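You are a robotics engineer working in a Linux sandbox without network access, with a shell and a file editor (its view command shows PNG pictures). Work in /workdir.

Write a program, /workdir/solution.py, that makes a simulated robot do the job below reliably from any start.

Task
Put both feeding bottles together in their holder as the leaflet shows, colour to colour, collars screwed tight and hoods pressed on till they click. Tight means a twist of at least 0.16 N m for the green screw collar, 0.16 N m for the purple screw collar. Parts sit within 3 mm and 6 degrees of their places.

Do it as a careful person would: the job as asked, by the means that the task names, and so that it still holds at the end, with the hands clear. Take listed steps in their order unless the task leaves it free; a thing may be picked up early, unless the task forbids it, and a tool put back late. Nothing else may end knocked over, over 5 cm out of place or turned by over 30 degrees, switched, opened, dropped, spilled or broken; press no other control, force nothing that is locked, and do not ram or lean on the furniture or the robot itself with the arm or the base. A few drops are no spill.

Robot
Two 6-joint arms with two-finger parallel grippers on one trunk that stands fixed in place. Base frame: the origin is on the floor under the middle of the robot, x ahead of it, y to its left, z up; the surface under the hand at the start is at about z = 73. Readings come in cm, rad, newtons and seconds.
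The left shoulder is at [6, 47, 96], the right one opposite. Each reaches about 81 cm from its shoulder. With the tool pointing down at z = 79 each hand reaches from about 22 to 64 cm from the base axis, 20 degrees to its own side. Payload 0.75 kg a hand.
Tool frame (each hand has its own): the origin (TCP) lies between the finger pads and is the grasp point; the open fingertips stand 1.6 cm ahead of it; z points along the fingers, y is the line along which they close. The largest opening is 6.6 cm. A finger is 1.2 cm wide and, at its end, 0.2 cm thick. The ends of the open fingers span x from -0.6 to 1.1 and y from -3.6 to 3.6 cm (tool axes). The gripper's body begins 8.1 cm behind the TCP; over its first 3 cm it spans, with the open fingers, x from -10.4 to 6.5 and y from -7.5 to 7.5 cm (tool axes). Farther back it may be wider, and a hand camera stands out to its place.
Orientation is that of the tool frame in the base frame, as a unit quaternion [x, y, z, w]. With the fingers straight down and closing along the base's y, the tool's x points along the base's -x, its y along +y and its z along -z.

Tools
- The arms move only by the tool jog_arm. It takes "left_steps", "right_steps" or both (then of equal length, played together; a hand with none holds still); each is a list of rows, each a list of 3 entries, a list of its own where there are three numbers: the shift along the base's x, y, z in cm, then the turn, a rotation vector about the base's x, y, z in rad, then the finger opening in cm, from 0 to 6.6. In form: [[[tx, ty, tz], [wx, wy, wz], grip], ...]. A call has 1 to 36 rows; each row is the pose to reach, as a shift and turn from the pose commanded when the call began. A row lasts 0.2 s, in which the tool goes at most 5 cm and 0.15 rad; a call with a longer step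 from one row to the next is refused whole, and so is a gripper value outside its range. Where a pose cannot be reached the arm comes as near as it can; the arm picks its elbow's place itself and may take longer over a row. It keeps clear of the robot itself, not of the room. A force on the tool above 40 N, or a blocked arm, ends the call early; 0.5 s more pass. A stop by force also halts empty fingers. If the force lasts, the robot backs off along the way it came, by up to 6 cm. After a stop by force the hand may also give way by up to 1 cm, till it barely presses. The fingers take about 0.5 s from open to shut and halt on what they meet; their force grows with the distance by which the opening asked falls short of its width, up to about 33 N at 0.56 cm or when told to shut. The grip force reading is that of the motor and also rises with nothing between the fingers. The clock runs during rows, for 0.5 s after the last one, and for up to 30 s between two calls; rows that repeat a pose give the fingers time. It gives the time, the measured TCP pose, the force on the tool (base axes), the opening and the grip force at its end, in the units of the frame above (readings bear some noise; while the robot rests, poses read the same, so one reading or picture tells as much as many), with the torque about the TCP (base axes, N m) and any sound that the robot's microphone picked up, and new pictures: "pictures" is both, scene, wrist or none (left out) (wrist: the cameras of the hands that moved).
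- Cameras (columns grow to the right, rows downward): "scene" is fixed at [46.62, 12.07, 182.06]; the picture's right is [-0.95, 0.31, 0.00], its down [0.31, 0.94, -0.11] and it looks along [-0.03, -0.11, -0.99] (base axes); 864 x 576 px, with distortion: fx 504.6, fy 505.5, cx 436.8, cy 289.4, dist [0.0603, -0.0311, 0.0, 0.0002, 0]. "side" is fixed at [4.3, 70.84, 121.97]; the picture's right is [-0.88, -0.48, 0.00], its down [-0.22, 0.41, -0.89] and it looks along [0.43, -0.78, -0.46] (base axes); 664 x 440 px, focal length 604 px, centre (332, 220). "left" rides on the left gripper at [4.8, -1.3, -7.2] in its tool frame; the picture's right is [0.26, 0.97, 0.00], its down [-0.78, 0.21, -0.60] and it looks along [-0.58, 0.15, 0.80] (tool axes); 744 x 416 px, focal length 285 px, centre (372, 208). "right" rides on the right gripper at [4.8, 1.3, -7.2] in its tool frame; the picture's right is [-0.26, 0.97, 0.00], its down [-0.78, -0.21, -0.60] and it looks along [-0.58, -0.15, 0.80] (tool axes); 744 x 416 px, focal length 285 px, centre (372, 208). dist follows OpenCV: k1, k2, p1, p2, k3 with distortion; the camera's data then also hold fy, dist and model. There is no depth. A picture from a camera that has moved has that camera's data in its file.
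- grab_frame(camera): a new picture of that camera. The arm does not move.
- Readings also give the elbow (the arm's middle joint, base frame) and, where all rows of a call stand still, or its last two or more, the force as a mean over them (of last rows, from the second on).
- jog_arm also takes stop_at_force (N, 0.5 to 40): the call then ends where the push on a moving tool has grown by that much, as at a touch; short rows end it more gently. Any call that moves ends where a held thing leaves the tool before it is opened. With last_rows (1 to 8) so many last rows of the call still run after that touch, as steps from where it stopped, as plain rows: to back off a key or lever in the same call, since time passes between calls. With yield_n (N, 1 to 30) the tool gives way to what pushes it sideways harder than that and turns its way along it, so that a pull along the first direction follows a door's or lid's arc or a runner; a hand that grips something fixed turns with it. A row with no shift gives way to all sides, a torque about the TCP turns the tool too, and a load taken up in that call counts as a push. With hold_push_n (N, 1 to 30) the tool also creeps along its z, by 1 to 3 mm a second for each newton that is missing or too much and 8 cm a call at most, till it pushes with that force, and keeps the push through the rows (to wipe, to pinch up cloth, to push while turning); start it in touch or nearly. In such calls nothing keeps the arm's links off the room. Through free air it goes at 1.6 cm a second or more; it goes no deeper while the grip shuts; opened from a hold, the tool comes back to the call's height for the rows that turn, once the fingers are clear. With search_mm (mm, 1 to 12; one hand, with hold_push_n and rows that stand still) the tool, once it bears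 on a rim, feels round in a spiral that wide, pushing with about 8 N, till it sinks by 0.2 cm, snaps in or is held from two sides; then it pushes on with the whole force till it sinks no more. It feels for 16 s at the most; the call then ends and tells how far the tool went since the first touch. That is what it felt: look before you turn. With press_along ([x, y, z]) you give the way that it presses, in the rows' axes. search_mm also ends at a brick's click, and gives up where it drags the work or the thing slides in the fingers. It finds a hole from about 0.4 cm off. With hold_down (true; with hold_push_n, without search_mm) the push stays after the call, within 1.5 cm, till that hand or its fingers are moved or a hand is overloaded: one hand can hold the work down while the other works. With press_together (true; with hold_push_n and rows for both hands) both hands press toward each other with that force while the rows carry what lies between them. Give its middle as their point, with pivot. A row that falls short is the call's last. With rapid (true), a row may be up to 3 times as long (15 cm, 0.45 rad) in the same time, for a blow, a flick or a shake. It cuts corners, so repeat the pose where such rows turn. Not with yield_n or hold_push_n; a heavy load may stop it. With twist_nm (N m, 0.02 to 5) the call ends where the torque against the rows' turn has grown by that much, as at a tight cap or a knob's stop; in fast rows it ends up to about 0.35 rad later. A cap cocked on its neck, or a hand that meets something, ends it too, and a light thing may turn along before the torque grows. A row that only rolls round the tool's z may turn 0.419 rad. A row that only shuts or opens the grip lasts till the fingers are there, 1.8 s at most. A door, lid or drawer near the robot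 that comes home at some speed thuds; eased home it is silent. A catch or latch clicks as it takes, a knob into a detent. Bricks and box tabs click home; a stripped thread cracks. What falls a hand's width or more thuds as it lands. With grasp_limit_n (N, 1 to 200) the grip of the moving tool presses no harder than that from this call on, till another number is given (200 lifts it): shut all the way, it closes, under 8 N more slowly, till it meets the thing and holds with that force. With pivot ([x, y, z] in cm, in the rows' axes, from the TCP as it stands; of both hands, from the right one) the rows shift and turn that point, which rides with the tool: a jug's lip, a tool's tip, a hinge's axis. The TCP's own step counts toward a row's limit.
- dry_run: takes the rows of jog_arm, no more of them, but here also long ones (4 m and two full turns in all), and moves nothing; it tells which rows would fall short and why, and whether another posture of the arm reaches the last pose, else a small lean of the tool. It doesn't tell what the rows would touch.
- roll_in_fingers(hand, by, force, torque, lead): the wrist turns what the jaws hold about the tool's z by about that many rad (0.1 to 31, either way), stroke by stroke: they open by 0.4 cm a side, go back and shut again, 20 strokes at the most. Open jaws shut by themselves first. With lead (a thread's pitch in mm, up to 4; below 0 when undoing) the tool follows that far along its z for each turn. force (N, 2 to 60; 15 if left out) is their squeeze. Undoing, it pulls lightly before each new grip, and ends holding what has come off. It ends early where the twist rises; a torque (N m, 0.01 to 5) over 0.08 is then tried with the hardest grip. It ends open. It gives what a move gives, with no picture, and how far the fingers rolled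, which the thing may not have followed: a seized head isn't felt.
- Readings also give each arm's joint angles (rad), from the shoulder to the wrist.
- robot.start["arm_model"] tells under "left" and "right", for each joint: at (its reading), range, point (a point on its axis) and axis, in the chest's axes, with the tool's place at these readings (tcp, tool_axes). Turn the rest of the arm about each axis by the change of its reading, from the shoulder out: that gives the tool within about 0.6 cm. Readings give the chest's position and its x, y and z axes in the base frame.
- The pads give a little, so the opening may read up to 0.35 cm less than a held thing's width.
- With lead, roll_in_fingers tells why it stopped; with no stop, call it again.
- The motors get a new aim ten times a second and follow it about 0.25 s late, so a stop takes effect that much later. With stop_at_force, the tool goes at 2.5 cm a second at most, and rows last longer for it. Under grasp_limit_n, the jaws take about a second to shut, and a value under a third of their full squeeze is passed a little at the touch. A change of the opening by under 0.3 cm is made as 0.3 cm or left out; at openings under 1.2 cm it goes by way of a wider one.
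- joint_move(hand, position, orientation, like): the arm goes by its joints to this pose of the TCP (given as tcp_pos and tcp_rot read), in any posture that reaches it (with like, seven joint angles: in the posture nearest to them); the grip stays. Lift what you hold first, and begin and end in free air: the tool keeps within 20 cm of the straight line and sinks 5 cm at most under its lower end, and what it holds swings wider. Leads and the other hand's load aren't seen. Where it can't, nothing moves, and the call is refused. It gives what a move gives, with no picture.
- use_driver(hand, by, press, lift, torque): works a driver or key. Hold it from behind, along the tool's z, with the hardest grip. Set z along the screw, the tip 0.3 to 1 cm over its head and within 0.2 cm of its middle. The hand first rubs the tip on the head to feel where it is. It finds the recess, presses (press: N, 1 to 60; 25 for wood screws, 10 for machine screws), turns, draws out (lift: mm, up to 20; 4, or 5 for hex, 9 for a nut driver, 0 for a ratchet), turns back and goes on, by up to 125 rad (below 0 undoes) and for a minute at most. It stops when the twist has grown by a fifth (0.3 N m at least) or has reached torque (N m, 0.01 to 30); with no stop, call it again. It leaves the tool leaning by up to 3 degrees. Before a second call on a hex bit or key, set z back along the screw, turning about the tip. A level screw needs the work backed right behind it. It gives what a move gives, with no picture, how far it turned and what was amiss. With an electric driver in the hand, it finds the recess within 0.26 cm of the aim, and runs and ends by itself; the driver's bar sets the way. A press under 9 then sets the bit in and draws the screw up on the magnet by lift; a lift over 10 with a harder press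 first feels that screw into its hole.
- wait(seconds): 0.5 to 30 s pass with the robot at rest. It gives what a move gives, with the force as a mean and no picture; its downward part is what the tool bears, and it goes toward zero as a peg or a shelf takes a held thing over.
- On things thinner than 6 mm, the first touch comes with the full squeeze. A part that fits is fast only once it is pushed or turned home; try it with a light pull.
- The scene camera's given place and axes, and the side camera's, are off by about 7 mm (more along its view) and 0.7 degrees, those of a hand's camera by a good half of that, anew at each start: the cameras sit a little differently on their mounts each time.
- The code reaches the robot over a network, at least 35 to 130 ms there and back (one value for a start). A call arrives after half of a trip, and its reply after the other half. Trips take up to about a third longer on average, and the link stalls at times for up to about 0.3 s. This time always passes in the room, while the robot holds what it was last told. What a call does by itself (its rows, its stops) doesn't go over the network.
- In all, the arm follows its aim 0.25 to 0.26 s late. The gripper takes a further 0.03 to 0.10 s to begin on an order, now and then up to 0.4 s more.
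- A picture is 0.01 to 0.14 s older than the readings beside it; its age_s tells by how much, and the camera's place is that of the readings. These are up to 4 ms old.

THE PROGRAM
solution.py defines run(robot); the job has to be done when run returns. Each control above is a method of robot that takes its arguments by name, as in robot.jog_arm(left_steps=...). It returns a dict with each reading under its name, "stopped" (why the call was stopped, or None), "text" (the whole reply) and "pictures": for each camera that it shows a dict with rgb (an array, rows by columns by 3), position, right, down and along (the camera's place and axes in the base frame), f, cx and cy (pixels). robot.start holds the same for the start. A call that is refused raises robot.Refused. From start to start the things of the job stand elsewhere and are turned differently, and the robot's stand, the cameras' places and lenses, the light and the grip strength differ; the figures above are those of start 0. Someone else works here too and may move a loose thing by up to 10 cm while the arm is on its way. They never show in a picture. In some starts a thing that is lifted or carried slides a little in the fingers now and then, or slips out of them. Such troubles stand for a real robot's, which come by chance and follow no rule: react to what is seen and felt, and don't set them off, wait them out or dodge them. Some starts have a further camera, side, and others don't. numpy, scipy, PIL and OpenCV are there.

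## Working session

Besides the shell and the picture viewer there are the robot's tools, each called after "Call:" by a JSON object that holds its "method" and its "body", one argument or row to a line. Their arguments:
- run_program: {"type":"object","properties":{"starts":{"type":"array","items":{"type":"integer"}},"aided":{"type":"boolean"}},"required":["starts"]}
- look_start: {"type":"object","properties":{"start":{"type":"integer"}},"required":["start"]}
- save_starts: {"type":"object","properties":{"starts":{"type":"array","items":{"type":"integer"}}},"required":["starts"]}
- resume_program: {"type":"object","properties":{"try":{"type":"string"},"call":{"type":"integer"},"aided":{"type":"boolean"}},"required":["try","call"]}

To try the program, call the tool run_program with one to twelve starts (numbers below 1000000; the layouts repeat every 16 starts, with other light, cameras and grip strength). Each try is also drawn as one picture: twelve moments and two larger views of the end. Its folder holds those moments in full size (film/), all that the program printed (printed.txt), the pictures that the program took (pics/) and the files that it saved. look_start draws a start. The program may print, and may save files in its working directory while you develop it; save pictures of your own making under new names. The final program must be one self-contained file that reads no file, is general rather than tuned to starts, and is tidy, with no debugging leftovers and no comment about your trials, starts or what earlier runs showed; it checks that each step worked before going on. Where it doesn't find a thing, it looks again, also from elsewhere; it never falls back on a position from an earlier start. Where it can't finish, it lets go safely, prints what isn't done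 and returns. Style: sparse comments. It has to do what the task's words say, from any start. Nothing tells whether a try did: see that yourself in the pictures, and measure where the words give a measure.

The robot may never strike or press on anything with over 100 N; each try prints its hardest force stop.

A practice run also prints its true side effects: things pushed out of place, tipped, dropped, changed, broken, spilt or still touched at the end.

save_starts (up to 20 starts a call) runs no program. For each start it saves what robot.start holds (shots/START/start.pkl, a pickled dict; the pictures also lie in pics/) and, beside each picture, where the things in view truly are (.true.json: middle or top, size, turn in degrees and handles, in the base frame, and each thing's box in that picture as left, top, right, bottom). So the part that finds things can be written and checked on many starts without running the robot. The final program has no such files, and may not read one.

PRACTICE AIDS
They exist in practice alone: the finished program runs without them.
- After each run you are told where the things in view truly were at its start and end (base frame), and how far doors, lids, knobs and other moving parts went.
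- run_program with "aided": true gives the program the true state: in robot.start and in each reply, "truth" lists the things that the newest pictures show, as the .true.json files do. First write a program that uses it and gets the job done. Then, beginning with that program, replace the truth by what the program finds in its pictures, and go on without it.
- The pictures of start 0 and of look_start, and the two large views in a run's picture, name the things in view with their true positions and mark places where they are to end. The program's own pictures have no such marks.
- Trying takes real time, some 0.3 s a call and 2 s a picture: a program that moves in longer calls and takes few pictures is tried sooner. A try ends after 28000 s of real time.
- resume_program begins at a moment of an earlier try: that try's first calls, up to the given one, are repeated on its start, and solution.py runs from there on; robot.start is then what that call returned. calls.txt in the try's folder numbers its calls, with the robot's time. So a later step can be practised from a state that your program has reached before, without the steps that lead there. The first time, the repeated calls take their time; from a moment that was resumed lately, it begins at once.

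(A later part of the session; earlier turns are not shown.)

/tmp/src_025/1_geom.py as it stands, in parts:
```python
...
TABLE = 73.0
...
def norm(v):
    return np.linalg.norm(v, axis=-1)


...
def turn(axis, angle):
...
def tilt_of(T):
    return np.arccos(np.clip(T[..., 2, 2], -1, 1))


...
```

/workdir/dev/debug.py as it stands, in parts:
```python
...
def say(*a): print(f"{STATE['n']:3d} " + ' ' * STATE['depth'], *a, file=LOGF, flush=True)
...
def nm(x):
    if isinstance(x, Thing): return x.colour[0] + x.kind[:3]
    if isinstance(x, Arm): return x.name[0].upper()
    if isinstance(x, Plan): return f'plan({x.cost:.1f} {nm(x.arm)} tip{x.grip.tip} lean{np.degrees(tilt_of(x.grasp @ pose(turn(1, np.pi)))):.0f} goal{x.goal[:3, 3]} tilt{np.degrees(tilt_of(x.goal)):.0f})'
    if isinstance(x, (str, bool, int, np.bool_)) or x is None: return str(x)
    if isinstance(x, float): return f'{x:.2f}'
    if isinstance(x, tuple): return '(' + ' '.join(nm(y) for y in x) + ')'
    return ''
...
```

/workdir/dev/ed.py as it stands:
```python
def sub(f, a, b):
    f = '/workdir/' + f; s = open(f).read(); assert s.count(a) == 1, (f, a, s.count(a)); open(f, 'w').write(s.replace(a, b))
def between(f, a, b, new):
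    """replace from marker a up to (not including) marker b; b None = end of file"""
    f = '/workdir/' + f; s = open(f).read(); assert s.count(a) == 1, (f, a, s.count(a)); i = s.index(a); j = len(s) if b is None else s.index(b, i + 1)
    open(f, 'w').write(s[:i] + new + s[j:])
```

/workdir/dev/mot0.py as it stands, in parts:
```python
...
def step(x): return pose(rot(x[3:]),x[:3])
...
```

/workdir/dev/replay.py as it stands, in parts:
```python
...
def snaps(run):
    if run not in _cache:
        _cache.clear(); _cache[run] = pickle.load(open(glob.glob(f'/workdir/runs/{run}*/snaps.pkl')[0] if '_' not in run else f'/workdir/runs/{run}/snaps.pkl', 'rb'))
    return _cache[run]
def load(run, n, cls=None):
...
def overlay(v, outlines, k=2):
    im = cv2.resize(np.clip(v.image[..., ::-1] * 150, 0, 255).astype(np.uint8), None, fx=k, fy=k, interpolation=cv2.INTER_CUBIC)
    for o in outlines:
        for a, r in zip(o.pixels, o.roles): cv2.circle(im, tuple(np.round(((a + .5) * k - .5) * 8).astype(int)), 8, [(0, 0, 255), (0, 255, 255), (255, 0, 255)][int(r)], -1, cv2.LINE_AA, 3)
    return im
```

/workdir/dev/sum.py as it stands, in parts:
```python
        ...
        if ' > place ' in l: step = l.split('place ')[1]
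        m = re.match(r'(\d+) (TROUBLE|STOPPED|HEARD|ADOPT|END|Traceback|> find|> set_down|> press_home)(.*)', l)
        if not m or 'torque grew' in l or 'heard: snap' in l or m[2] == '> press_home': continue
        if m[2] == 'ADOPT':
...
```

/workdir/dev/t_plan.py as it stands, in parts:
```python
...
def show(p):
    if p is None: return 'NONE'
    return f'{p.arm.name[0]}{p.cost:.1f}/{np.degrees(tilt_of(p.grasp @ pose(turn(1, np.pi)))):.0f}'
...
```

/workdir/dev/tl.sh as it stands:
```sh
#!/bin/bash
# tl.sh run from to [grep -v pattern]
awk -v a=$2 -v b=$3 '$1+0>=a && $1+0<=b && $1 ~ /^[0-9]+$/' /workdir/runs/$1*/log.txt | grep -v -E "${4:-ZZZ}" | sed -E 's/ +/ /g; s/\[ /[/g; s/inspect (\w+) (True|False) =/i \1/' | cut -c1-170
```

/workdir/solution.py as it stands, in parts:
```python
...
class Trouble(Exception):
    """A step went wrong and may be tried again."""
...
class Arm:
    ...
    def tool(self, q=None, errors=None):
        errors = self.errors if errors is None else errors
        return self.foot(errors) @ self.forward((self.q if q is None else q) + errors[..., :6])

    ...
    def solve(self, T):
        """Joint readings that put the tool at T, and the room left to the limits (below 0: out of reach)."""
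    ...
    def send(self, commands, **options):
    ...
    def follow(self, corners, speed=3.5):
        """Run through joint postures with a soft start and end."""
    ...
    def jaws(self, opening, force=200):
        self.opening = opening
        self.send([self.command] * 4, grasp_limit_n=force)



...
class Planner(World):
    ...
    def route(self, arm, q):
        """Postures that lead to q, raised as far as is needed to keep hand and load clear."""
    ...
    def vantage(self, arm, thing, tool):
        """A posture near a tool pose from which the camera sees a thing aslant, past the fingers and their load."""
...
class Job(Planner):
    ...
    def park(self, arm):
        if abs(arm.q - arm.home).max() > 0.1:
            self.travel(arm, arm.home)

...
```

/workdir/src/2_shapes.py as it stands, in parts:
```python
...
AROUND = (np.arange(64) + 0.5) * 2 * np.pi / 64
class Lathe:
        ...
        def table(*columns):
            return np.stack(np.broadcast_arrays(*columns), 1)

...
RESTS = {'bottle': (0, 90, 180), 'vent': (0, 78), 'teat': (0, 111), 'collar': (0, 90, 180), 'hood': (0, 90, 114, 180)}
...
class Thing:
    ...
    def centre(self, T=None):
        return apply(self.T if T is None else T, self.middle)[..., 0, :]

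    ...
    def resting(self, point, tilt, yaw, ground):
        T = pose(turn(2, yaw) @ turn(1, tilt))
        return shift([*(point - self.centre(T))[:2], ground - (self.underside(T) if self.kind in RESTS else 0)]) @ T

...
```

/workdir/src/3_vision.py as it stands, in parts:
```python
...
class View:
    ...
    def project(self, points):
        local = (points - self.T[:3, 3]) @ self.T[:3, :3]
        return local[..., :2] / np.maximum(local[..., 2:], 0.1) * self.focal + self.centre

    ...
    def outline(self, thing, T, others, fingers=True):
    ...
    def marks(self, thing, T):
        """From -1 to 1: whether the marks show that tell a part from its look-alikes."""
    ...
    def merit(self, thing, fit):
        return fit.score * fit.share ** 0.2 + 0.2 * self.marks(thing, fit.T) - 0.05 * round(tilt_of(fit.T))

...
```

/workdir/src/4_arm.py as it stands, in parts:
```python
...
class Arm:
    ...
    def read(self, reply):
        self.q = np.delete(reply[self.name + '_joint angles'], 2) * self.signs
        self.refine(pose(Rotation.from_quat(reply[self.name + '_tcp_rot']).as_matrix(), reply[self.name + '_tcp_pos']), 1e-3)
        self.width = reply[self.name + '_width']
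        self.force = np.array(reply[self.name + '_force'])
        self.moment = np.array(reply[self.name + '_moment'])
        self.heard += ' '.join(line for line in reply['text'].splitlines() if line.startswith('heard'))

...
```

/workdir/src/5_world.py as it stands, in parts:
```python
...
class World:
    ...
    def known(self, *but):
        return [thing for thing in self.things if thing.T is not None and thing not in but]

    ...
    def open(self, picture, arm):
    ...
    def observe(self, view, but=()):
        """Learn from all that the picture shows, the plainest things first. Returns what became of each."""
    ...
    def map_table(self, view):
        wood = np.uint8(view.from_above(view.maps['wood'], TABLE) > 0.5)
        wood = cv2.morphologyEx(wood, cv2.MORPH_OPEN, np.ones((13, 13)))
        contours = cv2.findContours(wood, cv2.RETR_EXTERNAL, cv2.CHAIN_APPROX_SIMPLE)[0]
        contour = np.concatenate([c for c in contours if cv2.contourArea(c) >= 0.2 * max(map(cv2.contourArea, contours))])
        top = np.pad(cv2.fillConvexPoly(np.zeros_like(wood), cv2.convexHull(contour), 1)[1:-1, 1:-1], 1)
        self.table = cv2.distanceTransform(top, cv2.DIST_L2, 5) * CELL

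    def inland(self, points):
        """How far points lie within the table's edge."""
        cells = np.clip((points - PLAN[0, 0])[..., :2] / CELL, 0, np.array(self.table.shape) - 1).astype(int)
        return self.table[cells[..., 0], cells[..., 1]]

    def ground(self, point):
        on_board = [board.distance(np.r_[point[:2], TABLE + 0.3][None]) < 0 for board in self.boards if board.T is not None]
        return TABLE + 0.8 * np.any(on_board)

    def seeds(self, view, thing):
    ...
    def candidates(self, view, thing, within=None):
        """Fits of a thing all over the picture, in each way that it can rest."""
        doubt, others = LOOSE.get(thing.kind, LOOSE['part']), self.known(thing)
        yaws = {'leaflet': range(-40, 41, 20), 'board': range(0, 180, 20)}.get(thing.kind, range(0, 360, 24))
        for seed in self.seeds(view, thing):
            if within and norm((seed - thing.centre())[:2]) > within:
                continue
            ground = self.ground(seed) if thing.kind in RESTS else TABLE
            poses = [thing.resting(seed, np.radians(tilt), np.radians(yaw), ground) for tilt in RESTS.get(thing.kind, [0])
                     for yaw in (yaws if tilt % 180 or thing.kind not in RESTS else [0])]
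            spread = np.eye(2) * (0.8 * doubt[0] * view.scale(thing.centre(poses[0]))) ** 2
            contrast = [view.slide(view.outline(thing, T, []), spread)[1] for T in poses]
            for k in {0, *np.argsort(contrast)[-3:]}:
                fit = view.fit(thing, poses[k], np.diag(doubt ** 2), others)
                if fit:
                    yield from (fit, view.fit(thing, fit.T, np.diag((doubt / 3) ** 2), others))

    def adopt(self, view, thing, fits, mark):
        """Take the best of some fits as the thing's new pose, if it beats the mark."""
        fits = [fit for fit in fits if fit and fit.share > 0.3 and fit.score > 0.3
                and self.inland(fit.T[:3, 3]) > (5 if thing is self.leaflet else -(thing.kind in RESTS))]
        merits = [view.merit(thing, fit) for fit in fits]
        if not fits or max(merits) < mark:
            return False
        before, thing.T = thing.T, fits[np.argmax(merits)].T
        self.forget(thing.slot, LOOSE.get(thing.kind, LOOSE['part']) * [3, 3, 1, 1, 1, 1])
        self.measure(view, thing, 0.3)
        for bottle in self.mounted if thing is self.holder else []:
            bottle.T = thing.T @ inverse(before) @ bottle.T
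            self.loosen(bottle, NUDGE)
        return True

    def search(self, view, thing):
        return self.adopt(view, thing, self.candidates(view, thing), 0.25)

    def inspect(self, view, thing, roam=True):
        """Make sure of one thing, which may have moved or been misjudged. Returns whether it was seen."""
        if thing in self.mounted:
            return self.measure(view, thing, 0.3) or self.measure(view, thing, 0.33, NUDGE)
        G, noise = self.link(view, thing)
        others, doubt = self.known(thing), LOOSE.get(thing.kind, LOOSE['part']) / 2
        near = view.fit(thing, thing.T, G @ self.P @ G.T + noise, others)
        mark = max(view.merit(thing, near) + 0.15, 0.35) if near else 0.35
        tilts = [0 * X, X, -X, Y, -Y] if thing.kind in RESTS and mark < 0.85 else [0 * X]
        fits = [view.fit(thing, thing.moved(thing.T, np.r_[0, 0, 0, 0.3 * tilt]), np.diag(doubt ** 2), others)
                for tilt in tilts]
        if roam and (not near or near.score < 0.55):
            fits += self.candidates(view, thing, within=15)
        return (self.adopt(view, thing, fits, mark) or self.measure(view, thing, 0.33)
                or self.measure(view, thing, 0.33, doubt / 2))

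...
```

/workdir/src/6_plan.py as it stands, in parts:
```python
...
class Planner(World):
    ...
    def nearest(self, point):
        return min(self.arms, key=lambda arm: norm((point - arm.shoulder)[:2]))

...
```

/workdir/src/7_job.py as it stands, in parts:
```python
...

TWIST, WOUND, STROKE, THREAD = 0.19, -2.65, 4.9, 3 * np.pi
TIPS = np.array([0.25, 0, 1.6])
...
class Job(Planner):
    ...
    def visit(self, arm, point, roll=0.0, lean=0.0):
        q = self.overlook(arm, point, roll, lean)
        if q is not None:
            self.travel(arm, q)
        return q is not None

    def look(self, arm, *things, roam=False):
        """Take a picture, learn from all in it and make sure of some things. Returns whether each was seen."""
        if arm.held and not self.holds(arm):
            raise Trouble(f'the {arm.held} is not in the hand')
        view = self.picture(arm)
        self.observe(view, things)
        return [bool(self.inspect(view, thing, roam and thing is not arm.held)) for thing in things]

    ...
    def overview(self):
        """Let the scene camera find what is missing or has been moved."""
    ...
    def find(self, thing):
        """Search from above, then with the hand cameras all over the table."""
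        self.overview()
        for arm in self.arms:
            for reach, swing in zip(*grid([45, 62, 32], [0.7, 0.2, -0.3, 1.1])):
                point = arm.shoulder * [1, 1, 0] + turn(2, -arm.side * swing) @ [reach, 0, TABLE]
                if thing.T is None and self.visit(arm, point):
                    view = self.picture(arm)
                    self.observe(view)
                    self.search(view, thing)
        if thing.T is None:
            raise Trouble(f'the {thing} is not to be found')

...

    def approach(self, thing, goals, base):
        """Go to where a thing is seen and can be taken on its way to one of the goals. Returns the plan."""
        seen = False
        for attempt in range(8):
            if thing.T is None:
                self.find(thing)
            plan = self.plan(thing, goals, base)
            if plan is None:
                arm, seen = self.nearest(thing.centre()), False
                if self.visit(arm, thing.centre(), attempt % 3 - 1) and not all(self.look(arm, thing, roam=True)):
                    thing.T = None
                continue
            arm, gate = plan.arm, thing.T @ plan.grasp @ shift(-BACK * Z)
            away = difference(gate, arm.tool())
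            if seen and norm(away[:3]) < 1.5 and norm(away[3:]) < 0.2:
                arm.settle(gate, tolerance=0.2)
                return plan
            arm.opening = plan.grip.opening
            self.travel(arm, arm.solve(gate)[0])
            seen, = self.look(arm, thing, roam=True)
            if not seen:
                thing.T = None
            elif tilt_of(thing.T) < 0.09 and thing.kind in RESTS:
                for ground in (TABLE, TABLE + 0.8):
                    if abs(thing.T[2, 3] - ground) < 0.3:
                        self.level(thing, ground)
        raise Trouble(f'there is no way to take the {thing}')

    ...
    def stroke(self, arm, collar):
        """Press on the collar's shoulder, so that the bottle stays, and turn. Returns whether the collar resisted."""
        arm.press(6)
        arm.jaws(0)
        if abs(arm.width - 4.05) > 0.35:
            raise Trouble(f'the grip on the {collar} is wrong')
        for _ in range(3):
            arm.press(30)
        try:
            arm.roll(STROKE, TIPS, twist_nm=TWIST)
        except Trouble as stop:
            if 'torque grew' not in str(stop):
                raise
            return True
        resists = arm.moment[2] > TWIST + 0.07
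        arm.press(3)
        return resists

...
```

```bash
cd /workdir; python3 dev/sum.py 030 12
```

```text
== 030_start7 screwed [541, 543] snaps 2 domes 0 
  36 > find whol | 568 END cpu 81.477136051 robot time 881.9 
== 030_start8 screwed [530, None] snaps 0 domes 0 Stopped because there is no way to take the purple collar. Not done: collar of the purple bottle, hood of the green bottle, hood of the purple bottle
  309 ADOPT atea 0.3cm 29deg | 492 > find pcol | 569 !there is no way to take purple collar | 573 > find pcol | 698 !there is no way to take purple collar | 702 > find pcol | 774 !there is no way to take purple collar | 778 > find pcol | 847 !there is no way to take purple collar | 851 > find pcol | 954 !there is no way to take purple collar | 961 > find pcol ...
== 030_start10 screwed [532, 538] snaps 2 domes 0 
  590 END cpu 80.715012446 robot time 938.3 
== 030_start11 screwed [537, 537] snaps 2 domes 1 
  544 ADOPT phoo 7.7cm 3deg | 580 END cpu 81.970973114 robot time 904.8 
== 030_start12 screwed [533, 532] snaps 2 domes 0 
  612 END cpu 78.523267651 robot time 932.9 
== 030_start13 screwed [531, 538] snaps 2 domes 0 
  270 ADOPT atea 1.5cm 110deg | 591 END cpu 74.68444566 robot time 894.3 
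== 030_start14 screwed [536, 538] snaps 2 domes 0 
  328 !grip on green collar is wrong | 574 ADOPT phoo 0.6cm 10deg | 576 ADOPT phoo 0.6cm 12deg | 577 END cpu 85.769008688 robot time 884.9 
== 030_start21 screwed [532, 535] snaps 2 domes 0 
  551 END cpu 83.125036707 robot time 861.9 
```

```bash
cd /workdir; dev/tl.sh 030_start8 484 530 | cut -c1-200 | head -70; grep -n "pcol" runs/030_start8/log.txt | head -20 | cut -c1-150
```

```text
484 move R = miss [0.03 0.43 -5.46 -0.03 0.01 0.19] F-2
484 > seated R gcol green 0.45
485 pic485 R whol85 bboa83 pcol!31 phoo36
485 i gbot True 0.54/0.26 tw[0.05 -0.38 0.17] at [44.65 -5.74 74.09] tilt 0.2 true [44.7, -5.9, 79.5] 0 err [-0.59 1.43 -0.13]
485 i gcol True 0.58/0.88 tw[-0.54 -0.21 -0.84] at [44.61 -5.76 83.78] tilt 0.2 true [44.7, -5.9, 85.0] 0 err [-0.91 1.4 1.05]
486 travel R = [44.28 -14.77 92.24] q[0.73 0.54 1.26 -0.07 1.31 -2.34] miss [-1.73 -0.29 -3.02 2.58 -3.7 -8.94]
487 pic487 R whol77 bboa79 pbot44 pcol49 phoo62
487 i gbot True 0.57/0.29 tw[-0.4 0.72 -1.53] at [44.65 -5.74 74.09] tilt 0.2 true [44.7, -5.9, 79.5] 0 err [-0.6 1.42 -0.13]
487 i gcol True 0.67/0.76 tw[0.1 -0.27 -0.37] at [44.61 -5.76 83.74] tilt 0.2 true [44.7, -5.9, 85.0] 0 err [-0.94 1.37 0.66]
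487 misfit gcol = (0.03 0.05 0.00) 
487 misfit gcol = (0.03 0.02 0.00) 
487 < seated R gcol green 0.45 = True 
487 > place collar purple
487 > arrived pcol purple
487 misfit pcol = (20.33 -11.06 2.87) 
487 < arrived pcol purple = False 
489 travel R = [23.84 -46.15 104.23] q[0.02 -0.68 2.21 -0.01 1.5 0.03] miss [22.99 -30.92 8.84 -14.6 0.55 25.6 ]
490 pic490 None whol80 bboa98 bboa98 wlea93 gbot37 pbot37 pcol51 ghoo82 phoo95
490 > pick pcol pbot
490 plan pcol pbot = plan(20.3 R tip0.35 lean115 goal[54.41 -52.74 75.52] tilt90) 
491 travel R = [44.2 -36.15 79.25] q[0.02 0.84 1.45 0.51 1.54 -2.6 ] miss [-14.85 36.85 -31.02 6.64 15.66 -11.8 ]
492 pic492 R whol38 bboa60 bboa68 pbot!33 phoo!29
492 i pcol False 0.25/0.56 tw[-0.03 0.5 0.72] at [39.43 -31.51 75.73] tilt 164.4 true [39.8, -31.7, 75.1] 19 err [-0.59 0.1 -6.49]
492 > find pcol
493 travel R = [23.83 -46.19 103.68] q[0.01 -0.69 2.23 -0.01 1.48 0.01] miss [11.67 -35.32 30.52 -7.04 -20.52 9.44]
494 pic494 None whol79 bboa97 bboa99 wlea93 gbot37 pbot36 ghoo80 phoo71
495 travel L = [38.13 22.13 93.14] q[-0.66 0.25 1.67 0. 1.26 0.07] miss [9.06 18.9 2.93 3.1 5.36 8.97]
496 pic496 L bboa96 wlea76 ghoo66
496 plan pcol pbot = plan(1.0 R tip0.35 lean0 goal[49.63 -13.9 84.14] tilt0) 
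497 travel L = [24.43 47. 104.65] q[-0.01 -0.67 2.2 -0. 1.5 -0.01] miss [-7.27 -18.82 -3.71 -0.72 -3.85 -9.14]
498 travel R = [45.82 -38.37 82.34] q[0.27 0.4 1.86 -0.13 0.85 0.09] miss [-9.71 32.86 -18.33 2.21 16.25 -5.19]
499 pic499 R bboa81
499 i pcol False 0.17/1.00 tw[2.83 -7.99 -5.51] at [45.96 -38.42 74.3 ] tilt 3.7 true [39.8, -31.7, 75.1] 19 err [60.87 -66.7 5.17]
499 > find pcol
500 travel R = [23.65 -46.03 103.88] q[0.02 -0.69 2.23 -0. 1.49 0.01] miss [15.57 -43.65 28.71 -2.61 -13.12 6.29]
501 pic501 None whol79 bboa98 bboa97 wlea93 gbot37 pbot41 ghoo82 phoo69
502 travel L = [38.09 21.77 92.99] q[-0.66 0.26 1.66 -0. 1.25 0.06] miss [3.31 26.4 -2.78 -0.88 3.2 2.94]
503 pic503 L bboa97 wlea76 ghoo67
504 travel L = [46.18 40.15 94.21] q[-0.17 0.23 1.67 -0. 1.26 0.06] miss [1.62 -5.4 0.57 -2.52 5.08 2.17]
505 pic505 L bboa87 ghoo62
506 travel L = [44.54 60.34 93.62] q[0.33 0.24 1.68 0. 1.25 0.05] miss [1.42 7.93 1.81 2.57 0.57 -1.84]
507 pic507 L 
508 travel L = [25.8 11. 94.77] q[-1.06 0.22 1.66 -0. 1.26 0.07] miss [2.75 -11.26 -10.62 -2.91 5.59 8.22]
509 pic509 L whol78 bboa67 bboa66 gbot66 pbot59 phoo48
510 travel L = [50.36 11.24 93.62] q[-0.68 0.85 0.63 -0. 1.62 0.05] miss [-0.11 23.03 -30.95 -1.27 17.1 -0.65]
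511 pic511 L whol76 bboa88 wlea96
512 travel L = [61.7 36.81 94.02] q[-0.18 0.81 0.7 -0. 1.59 0.05] miss [-3.01 -17.39 31.75 -0.08 -17.09 -1.53]
513 pic513 L bboa100
514 travel L = [59.87 65. 94.04] q[0.32 0.82 0.69 -0. 1.6 0.05] miss [1.02 -2.65 3.65 -1.93 -1.62 -0.65]
515 pic515 L 
516 travel L = [33. -3.17 93.53] q[-1.07 0.84 0.66 -0. 1.6 0.06] miss [0.55 10.78 -4.52 0.76 -4.49 8.04]
517 pic517 L whol82 bboa75 pbot70 phoo50
517 plan pcol pbot = plan(4.9 R tip0.35 lean55 goal[49.63 -13.9 84.14] tilt0) 
518 travel L = [24.06 47.1 104.28] q[0. -0.69 2.22 -0. 1.49 -0. ] miss [1.04 -36.32 18.13 -3.15 -13.58 -0.47]
519 travel R = [43.37 -36.76 82.32] q[0.51 0.32 2.09 -0.75 0.69 1.16] miss [-20.46 38.18 -32.71 15.85 23.2 -16.73]
520 pic520 R bboa69
520 i pcol False 0.18/0.95 tw[0.23 -7.97 -6.19] at [46.49 -38.49 75.56] tilt 76.9 true [39.8, -31.7, 75.1] 19 err [54.17 -65.6 7.59]
520 > find pcol
521 travel R = [24.16 -46.27 103.69] q[0.02 -0.68 2.23 -0.02 1.47 0.02] miss [17.47 -25.34 25.02 -16.08 -28.23 18.54]
522 pic522 None whol80 bboa97 bboa98 wlea93 gbot37 pbot39 ghoo81 phoo69
523 travel L = [38.1 21.94 93.15] q[-0.66 0.26 1.67 0. 1.26 0.06] miss [5.81 21.56 -1.28 1.29 6.37 0.94]
524 pic524 L bboa98 wlea74 ghoo65
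524 plan pcol pbot = plan(1.0 R tip0.35 lean0 goal[49.63 -13.9 84.14] tilt0) 
525 travel L = [24.49 46.91 104.47] q[-0.01 -0.67 2.2 0. 1.49 -0.01] miss [-13.98 -17.77 1.79 1.19 -12.28 -10.99]
526 travel R = [45.94 -38.56 82.43] q[0.25 0.4 1.85 -0.1 0.86 0.05] miss [-11.87 31.57 -21.13 5.5 19.82 -4.75]
527 pic527 R bboa82
527 i pcol False 0.16/1.00 tw[3.11 -7.9 -5.76] at [45.93 -38.37 74.26] tilt 2.5 true [39.8, -31.7, 75.1] 19 err [60.73 -66.52 4.86]
527 > find pcol
528 travel R = [23.88 -46.06 104.12] q[0.02 -0.68 2.21 -0.01 1.49 0.01] miss [19.01 -33.28 14.89 -7.16 -7.51 5.05]
529 pic529 None whol80 bboa97 bboa98 wlea93 gbot37 pbot36 ghoo80 phoo69
23: 24   pic24 R bboa83 bven62 pcol!32 phoo57 atea39
27: 28   pic28 R whol66 bboa87 bboa79 gbot67 pbot61 bven88 bven57 gcol63 pcol44 ghoo64 phoo65 atea53 atea!11
29: 30   pic30 R whol62 bboa85 bboa43 bven76 gcol71 pcol!29 phoo37 atea60
33: 34   pic34 R whol58 bboa74 wlea56 pbot63 bven61 pcol!28 phoo62 atea62
79: 75   pic75 None whol71 bboa96 bboa96 wlea93 gbot58 pbot43 bven95 bven82 gcol78 pcol82 ghoo78 phoo58 atea50
101: 89     pic89 L bboa!32 wlea44 pbot55 pcol58 atea!0
105: 91    pic91 L bboa!28 pbot!35 pcol!27 phoo!18 atea!40
110: 94    pic94 L bboa!26 pbot!43 pcol!6 phoo!9 atea!45
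119:106    pic106 L bboa!36 pbot!41 pcol!19 phoo!10 atea!18
127:117    pic117 L bboa!29 pbot!41 pcol!18 phoo!9 atea!49
136:129    pic129 L bboa!26 pbot!41 pcol!7 phoo!10 atea!14
144:140    pic140 L bboa!49 pbot!48 pcol!16 phoo!13 atea!4
156:153    pic153 L pbot42 bven64 pcol!0 phoo!0 atea55
278:232     pic232 L bboa66 wlea75 pbot67 pcol55 phoo43
282:234    pic234 L bboa67 wlea60 pbot61 bven63 pcol42 atea64
287:244    pic244 L bboa55 wlea35 pcol45 phoo44 atea55
296:256    pic256 L bboa51 wlea!32 pcol42 phoo37 atea62
304:259    pic259 L bboa56 wlea51 pbot71 pcol43 phoo48 atea62
308:261    pic261 L whol82 bboa61 wlea54 pbot77 bven69 pcol52 phoo51 atea44
319:263   pic263 None whol75 bboa96 bboa97 wlea93 gbot60 pbot36 bven94 gcol77 pcol56 ghoo82 phoo77 atea51
```

```bash
cd /workdir; cat dev/crop.py; python3 - <<'E'
import cv2, numpy as np
d='runs/030_start8/'
a=cv2.imread(d+'v490.jpg'); b=cv2.imread(d+'v492.jpg'); c=cv2.imread(d+'v028.jpg')
print(a.shape,b.shape)
a=cv2.resize(a[0:400,1000:1500],None,fx=1.2,fy=1.2)
cv2.imwrite('/tmp/a.png', np.hstack([a, cv2.resize(b,None,fx=480/b.shape[0],fy=480/b.shape[0])]))
E
```

```text
import sys, cv2, numpy as np
out, cols, box, scale, *fs = sys.argv[1:]; x0, y0, x1, y1 = map(int, box.split(',')); cols = int(cols); ims = []
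for f in fs:
    im = cv2.resize(cv2.imread(f)[y0:y1, x0:x1], None, fx=float(scale), fy=float(scale), interpolation=cv2.INTER_AREA)
    cv2.putText(im, f.split('/')[1][4:] + ' ' + f[-7:-4], (2, 14), 0, .5, (0, 255, 255), 1); ims.append(im)
ims += [ims[0] * 0] * (-len(ims) % cols)
cv2.imwrite(out, np.vstack([np.hstack(ims[i:i + cols]) for i in range(0, len(ims), cols)]))
(1152, 1728, 3) (832, 1488, 3)
```

View /tmp/a.png

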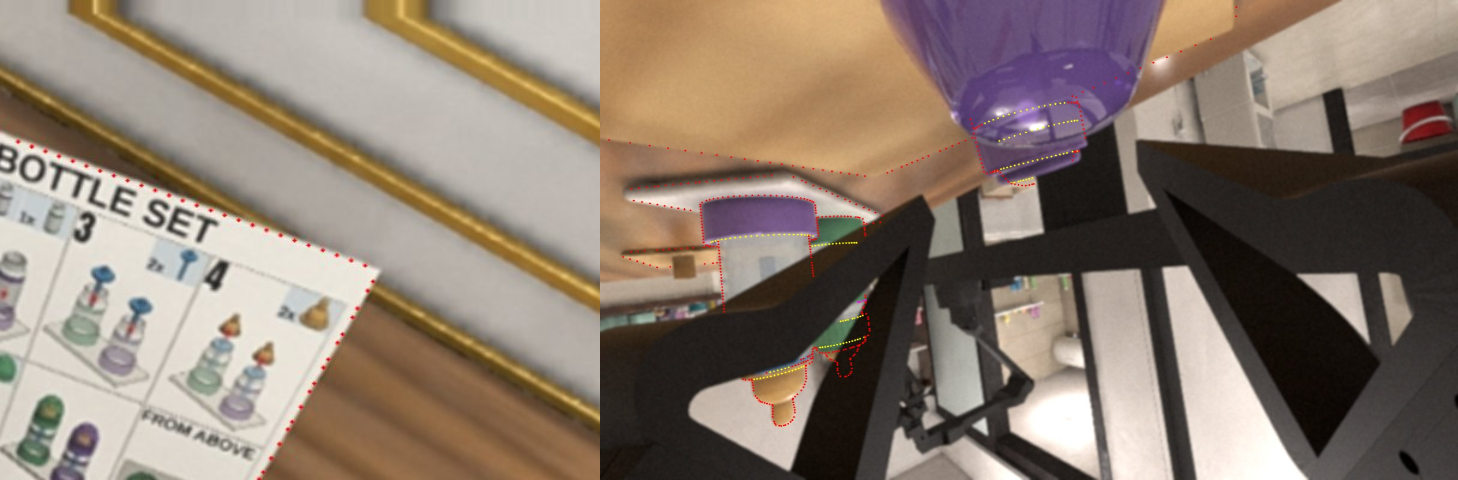

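```bash
cd /workdir; cat > /tmp/t.py <<'E'
exec(open('/workdir/dev/replay.py').read())
ims=[]
for n in (1,490,494):
    S=snaps('030_start8'); s=next(s for s in S if s['n']>=n)
    w,v=load('030_start8',s)
    t=w.parts['collar','purple']
    if n==1:
        w.map_table(v)
        for o in w.things:
            if o is t: break
            w.search(v,o)
    else: w.observe(v,[t])
    t.T=None
    print(n,'seeds',w.seeds(v,t))
    for f in w.candidates(v,t):
        if f and f.score>0.2: print('  ',t.centre(f.T),f'{np.degrees(tilt_of(f.T)):.0f} sc {f.score:.2f} sh {f.share:.2f} marks {v.marks(t,f.T):.2f} merit {v.merit(t,f):.2f}')
    c=v.project(np.array([41,-33,75.])).astype(int)
    im=overlay(v,[v.outline(o,o.T,[]) for o in w.known()],5)
    ims.append(im[(c[1]-45)*5:(c[1]+45)*5,(c[0]-45)*5:(c[0]+45)*5])
cv2.imwrite('/tmp/a.png',np.hstack(ims))
E
python3 /tmp/t.py
```

```text
1 seeds [array([ 46.5, -38.5,   0. ]), array([ 40.5, -31. ,   0. ])]
   [ 46.65 -38.74  75.02] 8 sc 0.33 sh 1.00 marks -1.00 merit 0.13
   [ 46.67 -38.73  75.01] 9 sc 0.36 sh 1.00 marks -1.00 merit 0.16
   [ 46.55 -38.56  76.33] 101 sc 0.35 sh 1.00 marks -1.00 merit 0.05
   [ 46.52 -38.56  76.32] 101 sc 0.35 sh 1.00 marks -1.00 merit 0.05
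   [ 46.38 -38.2   76.27] 79 sc 0.44 sh 1.00 marks -1.00 merit 0.19
   [ 46.38 -38.21  76.27] 79 sc 0.42 sh 1.00 marks -1.00 merit 0.17
   [ 46.32 -38.3   76.27] 78 sc 0.39 sh 1.00 marks -1.00 merit 0.14
   [ 46.31 -38.29  76.27] 77 sc 0.40 sh 1.00 marks -1.00 merit 0.15
   [ 40.31 -31.29  74.28] 8 sc 0.42 sh 0.97 marks 1.00 merit 0.61
   [ 40.27 -31.29  74.28] 9 sc 0.33 sh 1.00 marks 1.00 merit 0.53
   [ 40.35 -31.31  74.3 ] 174 sc 0.63 sh 0.89 marks 1.00 merit 0.66
   [ 40.36 -31.31  74.29] 173 sc 0.62 sh 0.89 marks 1.00 merit 0.66
   [ 40.4  -31.41  75.53] 94 sc 0.24 sh 1.00 marks 0.04 merit 0.15
   [ 40.38 -31.4   75.52] 94 sc 0.30 sh 1.00 marks 0.10 merit 0.22
490 seeds [array([ 46., -39.,   0.])]
   [ 45.87 -39.12  75.02] 6 sc 0.28 sh 1.00 marks -1.00 merit 0.08
   [ 45.89 -39.17  75.01] 7 sc 0.29 sh 1.00 marks -1.00 merit 0.09
   [ 45.84 -39.05  76.3 ] 103 sc 0.38 sh 1.00 marks -1.00 merit 0.08
   [ 45.85 -39.05  76.3 ] 104 sc 0.35 sh 1.00 marks -1.00 merit 0.05
   [ 45.61 -38.63  76.27] 81 sc 0.36 sh 1.00 marks -1.00 merit 0.11
   [ 45.6  -38.64  76.26] 79 sc 0.38 sh 1.00 marks -1.00 merit 0.13
   [ 45.58 -38.72  76.27] 79 sc 0.47 sh 1.00 marks -1.00 merit 0.22
   [ 45.52 -38.76  76.27] 78 sc 0.38 sh 1.00 marks -1.00 merit 0.13
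494 seeds [array([ 46., -39.,   0.])]
   [ 45.85 -39.09  75.02] 6 sc 0.33 sh 1.00 marks -1.00 merit 0.13
   [ 45.92 -39.17  75.02] 7 sc 0.31 sh 1.00 marks -1.00 merit 0.11
   [ 45.85 -39.03  76.3 ] 101 sc 0.32 sh 1.00 marks -1.00 merit 0.02
   [ 45.88 -39.02  76.3 ] 102 sc 0.32 sh 1.00 marks -1.00 merit 0.02
   [ 45.67 -38.63  76.27] 80 sc 0.42 sh 1.00 marks -1.00 merit 0.17
   [ 45.64 -38.64  76.26] 79 sc 0.40 sh 1.00 marks -1.00 merit 0.15
   [ 45.58 -38.74  76.28] 79 sc 0.46 sh 1.00 marks -1.00 merit 0.21
   [ 45.59 -38.69  76.27] 78 sc 0.49 sh 1.00 marks -1.00 merit 0.24
```

View /tmp/a.png

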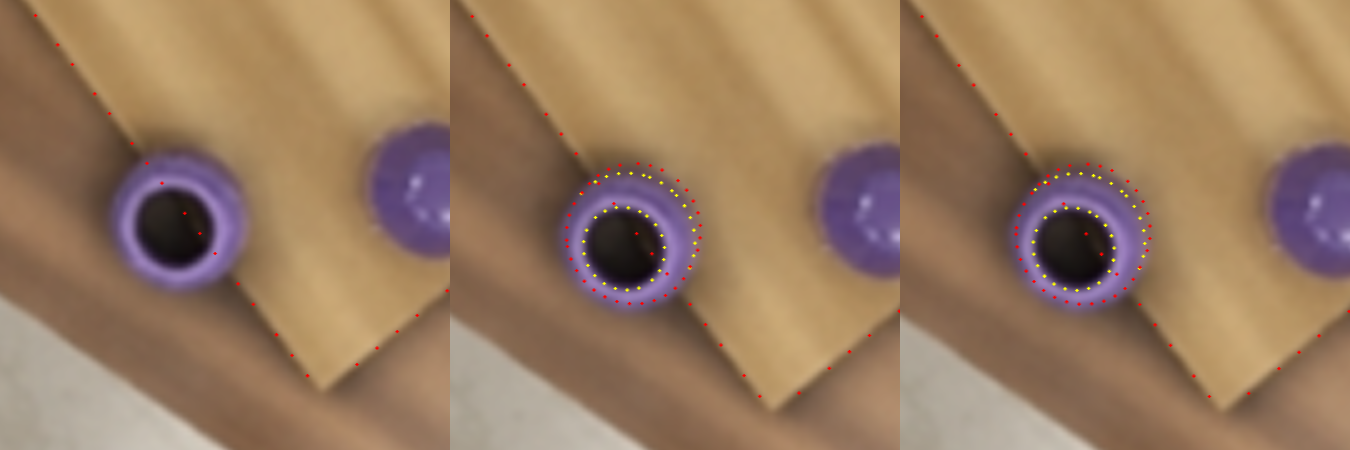

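```bash
cd /workdir; cat > /tmp/t.py <<'E'
exec(open('/workdir/dev/replay.py').read())
S=snaps('030_start8')
for s in S[1:3]+[s for s in S if s['n'] in (24,75,490)]:
    w,v=load('030_start8',s)
    print(s['n'],[(str(t),t.centre(),int(np.degrees(tilt_of(t.T)))) for t in (w.parts['collar','purple'],w.parts['hood','purple'])])
w,v=load('030_start8',S[0]); w.map_table(v); t=w.parts['hood','purple']
for o in w.things:
    if o is t: break
    w.search(v,o)
print('seeds',w.seeds(v,t), w.parts['collar','purple'].centre())
for f in w.candidates(v,t):
    if f and f.score>0.2: print('  ',t.centre(f.T),f'{np.degrees(tilt_of(f.T)):.0f} sc {f.score:.2f} sh {f.share:.2f} marks {v.marks(t,f.T):.2f} merit {v.merit(t,f):.2f}')
print([x for x in S[0]['truth'] if 'purple' in x['name']])
E
python3 /tmp/t.py | cut -c1-900
```

```text
7 [('purple collar', array([ 40.73, -31.76,  74.26]), 170), ('purple hood', array([ 40.66, -31.57,  75.8 ]), 9)]
9 [('purple collar', array([ 40.84, -32.01,  74.26]), 170), ('purple hood', array([ 40.75, -31.83,  75.8 ]), 9)]
24 [('purple collar', array([ 40.17, -31.63,  74.26]), 170), ('purple hood', array([ 40.24, -31.27,  74.74]), 14)]
75 [('purple collar', array([ 39.63, -31.61,  74.16]), 175), ('purple hood', array([ 39.43, -31.65,  74.7 ]), 12)]
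490 [('purple collar', array([ 39.74, -31.69,  74.45]), 164), ('purple hood', array([ 39.65, -31.65,  74.63]), 16)]
seeds [array([ 46.5, -38.5,   0. ])] [ 40.33 -31.34  74.26]
   [ 46.62 -38.7   75.84] 2 sc 0.52 sh 1.00 marks 1.00 merit 0.72
   [ 46.62 -38.7   75.83] 2 sc 0.49 sh 1.00 marks 1.00 merit 0.69
   [ 46.3  -38.61  76.29] 88 sc 0.35 sh 1.00 marks 1.00 merit 0.45
   [ 46.31 -38.6   76.29] 88 sc 0.34 sh 1.00 marks 1.00 merit 0.44
   [ 46.38 -38.65  76.27] 97 sc 0.38 sh 1.00 marks 1.00 merit 0.48
   [ 46.39 -38.68  76.27] 97 sc 0.42 sh 1.00 marks 1.00 merit 0.52
   [ 46.33 -38.62  76.25] 95 sc 0.37 sh 1.00 marks 1.00 merit 0.47
   [ 46.33 -38.62  76.25] 95 sc 0.40 sh 1.00 marks 1.00 merit 0.50
[{'name': 'purple banded bottle', 'centre': [71.7, -34.8, 78.4], 'size': [5.1, 5.1, 10.8], 'yaw': 14.0, 'tilt': 0, 'foot_top_z': [73.0, 83.8]}, {'name': 'purple screw collar', 'centre': [39.8, -31.7, 75.1], 'size': [5.0, 5.0, 2.6], 'yaw': 23.0, 'tilt': 19, 'foot_top_z': [72.7, 77.5]}, {'name': 'purple teat hood', 'centre': [46.1, -39.2, 75.9], 'size': [4.9, 4.9, 4.3], 'yaw': -109.0, 'tilt': 0, 'foot_top_z': [73.8, 78.1]}, {'name': 'purple bottle board', 'centre': [50.6, -33.9, 74.9], 'size': [20.0, 21.0, 3.8], 'yaw': -109.0, 'tilt': 0, 'foot_top_z': [73.0, 76.8]}]
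```

```bash
cd /workdir; head -12 runs/030_start8/log.txt | cut -c1-200; timeout 500 python3 dev/t_first.py 030 2>&1 | tail -20 | cut -c1-250
```

```text
  0  > survey 
  2    travel L =  [ 24.04  47.   103.96] q[ 0.   -0.66  2.22 -0.    1.5  -0.  ] miss [  0.39 -12.33  15.36  -0.24  -1.45  -0.8 ]
  4    travel R =  [ 24.04 -46.99 104.24] q[ 0.   -0.67  2.21 -0.    1.5   0.  ] miss [  2.33 -17.43   9.32  -1.76   2.24   0.17]
  5   pic5 None 
  6    travel L =  [49.02 29.33 96.21] q[-0.39  0.4   1.34 -0.    1.41  0.03] miss [ 1.93 16.7   0.37 -0.12 -6.75  2.7 ]
  7   pic7 L bboa78 wlea60 gbot59 bven71 gcol81 ghoo72
  8    travel L =  [49.03 23.29 97.14] q[-0.51  0.49  1.16  0.01  1.53 -1.56] miss [ -4.39   3.87 -11.05   5.02  12.63   0.26]
  9   pic9 L bboa93 gbot65 bven70 gcol87 ghoo80
 10    travel L =  [38.76 33.82 94.08] q[-0.37 -0.25  2.37 -0.09  0.44  0.14] miss [  4.39  -4.98   2.68 -16.52   0.58   4.56]
 11   pic11 L whol78 bboa76 bboa89 wlea40 gbot71 bven74 bven83 gcol84 ghoo56 atea87
 12    travel L =  [54.79 29.94 96.8 ] q[-0.35  0.59  1.    0.01  1.56  1.6 ] miss [ -3.41   3.33   1.14   9.37  -3.7  -11.51]
 13   pic13 L whol81 bboa65 bboa96 gbot81 pbot61 bven75 bven71 gcol77 ghoo75 phoo43 atea61 atea55
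030_start10 
030_start11 
030_start12 
030_start13 amber teat off 1.9 cm 107 deg
030_start14 
030_start21 
030_start7 
030_start8 purple collar off 0.9 cm 152 deg; purple hood off 9.4 cm 9 deg
```

```bash
cd /workdir; PYTHONPATH=dev python3 - <<'E'
from ed import *
sub('src/7_job.py', "= 0.19, -2.65", "= 0.21, -2.65")
sub('src/7_job.py', "TWIST + 0.07", "TWIST + 0.05")
between('src/5_world.py', "            for k in {0, *np.argsort(contrast)[-3:]}:", "        merits = [view.merit", '''            for k in {0, *np.argsort(contrast)[-3:]}:
                fit = view.fit(thing, poses[k], np.diag(doubt ** 2), others)
                if fit:
                    yield from (fit, view.fit(thing, fit.T, np.diag((doubt / 3) ** 2), others))
                if fit and k == 0 and thing.kind in RESTS:
                    for yaw in np.arange(6) * np.pi / 3:
                        leaning = thing.resting(thing.centre(fit.T), 0.33, yaw, TABLE)
                        yield view.fit(thing, leaning, np.diag((doubt / 2) ** 2), others)

    def possible(self, thing, T):
        """Whether a pose is over the table and not where another loose part lies."""
        rivals = [other for other in self.known(thing, *self.mounted) if other.kind in RESTS and thing.kind in RESTS]
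        return (self.inland(T[:3, 3]) > (5 if thing is self.leaflet else -(thing.kind in RESTS))
                and all(norm(other.centre() - thing.centre(T)) > 3 for other in rivals))

    def adopt(self, view, thing, fits, mark):
        """Take the best of some fits as the thing's new pose, if it beats the mark."""
        fits = [fit for fit in fits if fit and fit.share > 0.3 and fit.score > 0.3 and self.possible(thing, fit.T)]
''')
sub('src/5_world.py', "if roam and (not near or near.score < 0.55):", "if roam and (not near or near.score < 0.55 or tilt_of(thing.T) > 0.5):")
sub('src/7_job.py', '''        """Search from above, then with the hand cameras all over the table."""
        self.overview()
''', '''        """Search from above, then with the hand cameras all over the table."""
        if thing.kind == 'collar':
            self.parts['hood', thing.colour].T = None  # It may have been mistaken for the collar.
        self.overview()
''')
between('src/7_job.py', "    def approach(self", "            arm, gate = plan.arm", '''    def examine(self, thing, roll):
        """Look down on a thing from close by, and forget it where it does not show."""
        arm = self.nearest(thing.centre())
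        if self.visit(arm, thing.centre(), roll) and not all(self.look(arm, thing, roam=True)):
            thing.T = None

    def approach(self, thing, goals, base):
        """Go to where a thing is seen and can be taken on its way to one of the goals. Returns the plan."""
        seen = False
        for attempt in range(8):
            if thing.T is None:
                self.find(thing)
            if not seen and (attempt or tilt_of(thing.T) > 0.5):
                self.examine(thing, (attempt + 1) % 3 - 1)
            plan = None if thing.T is None else self.plan(thing, goals, base)
            if plan is None:
                seen = False
                continue
''')
E
sed -i 's/dt > 25/dt > 14/' dev/t_first.py; time timeout 580 python3 dev/t_first.py 017 026 029 030 2>&1 | cut -c1-250
```

```text
017_start16 blue vent off 1.0 cm 16 deg; amber teat off 1.0 cm 17 deg
017_start17 
017_start18 amber teat off 2.6 cm 19 deg; amber teat off 2.1 cm 19 deg
017_start19 amber teat off 1.4 cm 17 deg
017_start20 
017_start21 
017_start22 amber teat off 1.3 cm 18 deg; purple collar off 1.9 cm 17 deg
017_start23 blue vent off 0.2 cm 19 deg
026_start0 amber teat off 1.0 cm 18 deg
026_start15 
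026_start9 amber teat off 0.7 cm 18 deg
029_start1 amber teat off 0.8 cm 20 deg
029_start2 blue vent off 1.9 cm 18 deg
029_start3 
029_start4 amber teat off 1.0 cm 18 deg; amber teat off 1.0 cm 20 deg
029_start5 
029_start6 amber teat off 0.7 cm 17 deg
030_start10 amber teat off 0.5 cm 17 deg; amber teat off 0.9 cm 17 deg
030_start11 
030_start12 blue vent off 0.6 cm 18 deg; amber teat off 0.6 cm 19 deg
030_start13 amber teat off 2.0 cm 107 deg
030_start14 amber teat off 0.6 cm 16 deg; amber teat off 0.2 cm 15 deg
030_start21 
030_start7 
030_start8 amber teat off 0.4 cm 19 deg; amber teat off 1.3 cm 21 deg
real	2m27.466s
user	2m27.577s
sys	0m0.131s
```

```bash
cd /workdir; PYTHONPATH=dev python3 - <<'E'
from ed import *
between('src/5_world.py', "                if fit and k == 0 and thing.kind in RESTS:", "    def possible(", '''                if fit and k == 0 and thing.kind in ('teat', 'collar', 'hood'):
                    yield from (view.fit(thing, T, np.diag((doubt / 2) ** 2), others) for T in self.leaning(thing, fit.T))

    def leaning(self, thing, T):
        """The pose in which a part at about T would lean on a board's edge, if there is one."""
        ways = turn(2, AROUND[::4]) @ X
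        downhill = -sum(self.ground(thing.centre(T) + thing.size * way) * way for way in ways)
        return [thing.resting(thing.centre(T), 0.3, np.arctan2(downhill[1], downhill[0]), TABLE)] if norm(downhill) > 1 else []

''')
E
time timeout 580 python3 dev/t_first.py 017 026 029 030 2>&1 | cut -c1-250 | grep -v ' $'
```

```text
017_start17 amber teat off 2.0 cm 21 deg
029_start1 amber teat off 1.7 cm 19 deg
030_start13 amber teat off 1.0 cm 17 deg
030_start8 amber teat off 1.3 cm 21 deg
real	1m31.408s
user	1m31.606s
sys	0m0.123s
```

```bash
cd /workdir; cat > dev/drops.py <<'E'

# ---- injected drops (dev only)
RNG = None; TRIED = set()
_hover = Job.hover
def hover_(self, arm, goal, base):
    global RNG
    if RNG is None: RNG = np.random.default_rng(int(abs(sum(self.robot.start['left_tcp_pos'])) * 100) + DROP_SEED)
    t = arm.held
    if t not in TRIED and t.kind in DROP_KINDS:
        TRIED.add(t)
        if RNG.random() < DROP_CHANCE:
            gate = self.gate(arm, goal(), base)
            if gate is not None:
                for other in self.arms:
                    if other is not arm: self.park(other)
                path = self.route(arm, self.vantage(arm, base, gate) if base else arm.solve(gate)[0])
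                length = np.r_[0, np.cumsum(norm(np.diff(arm.tool(path)[:, :3, 3], axis=0)))]
                k = max(2, np.searchsorted(length, RNG.uniform(0, 0.9) * length[-1]))
                arm.follow(path[:k]); say('INJECT drop', nm(t), arm.tool()[:3, 3])
                arm.opening = min(6.6, arm.width + 1.5); arm.send([arm.command] * 3); arm.jaws(0)
                raise Trouble('injected drop')
    return _hover(self, arm, goal, base)
Job.hover = hover_
_persist = Job.persist
def persist_(self, step, *args):
    start = STATE['n']
    def guarded(*a):
        if STATE['n'] - start > 330: raise RuntimeError('gave up')
        return step(*a)
    return _persist(self, guarded, *args)
Job.persist = persist_
E
cat > dev/build_drops.sh <<'E'
#!/bin/bash
# build_drops.sh seed chance "kinds"
cd /workdir; cat src/[0-9]*.py dev/debug.py dev/drops.py > solution.py
echo "DROP_SEED, DROP_CHANCE, DROP_KINDS = $1, $2, '$3'.split()" >> solution.py
python3 -m py_compile solution.py && rm -rf __pycache__ && wc -l solution.py
E
chmod +x dev/build_drops.sh; sed -i "s/(TROUBLE|STOPPED/(INJECT|TROUBLE|STOPPED/" dev/sum.py; sed -i "s/or m\[2\] == '> press_home'/or m[2] == '> press_home' or 'injected' in l/" dev/sum.py
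dev/build_drops.sh 0 0.4 "bottle vent teat collar hood"
```

```text
1736 solution.py
```

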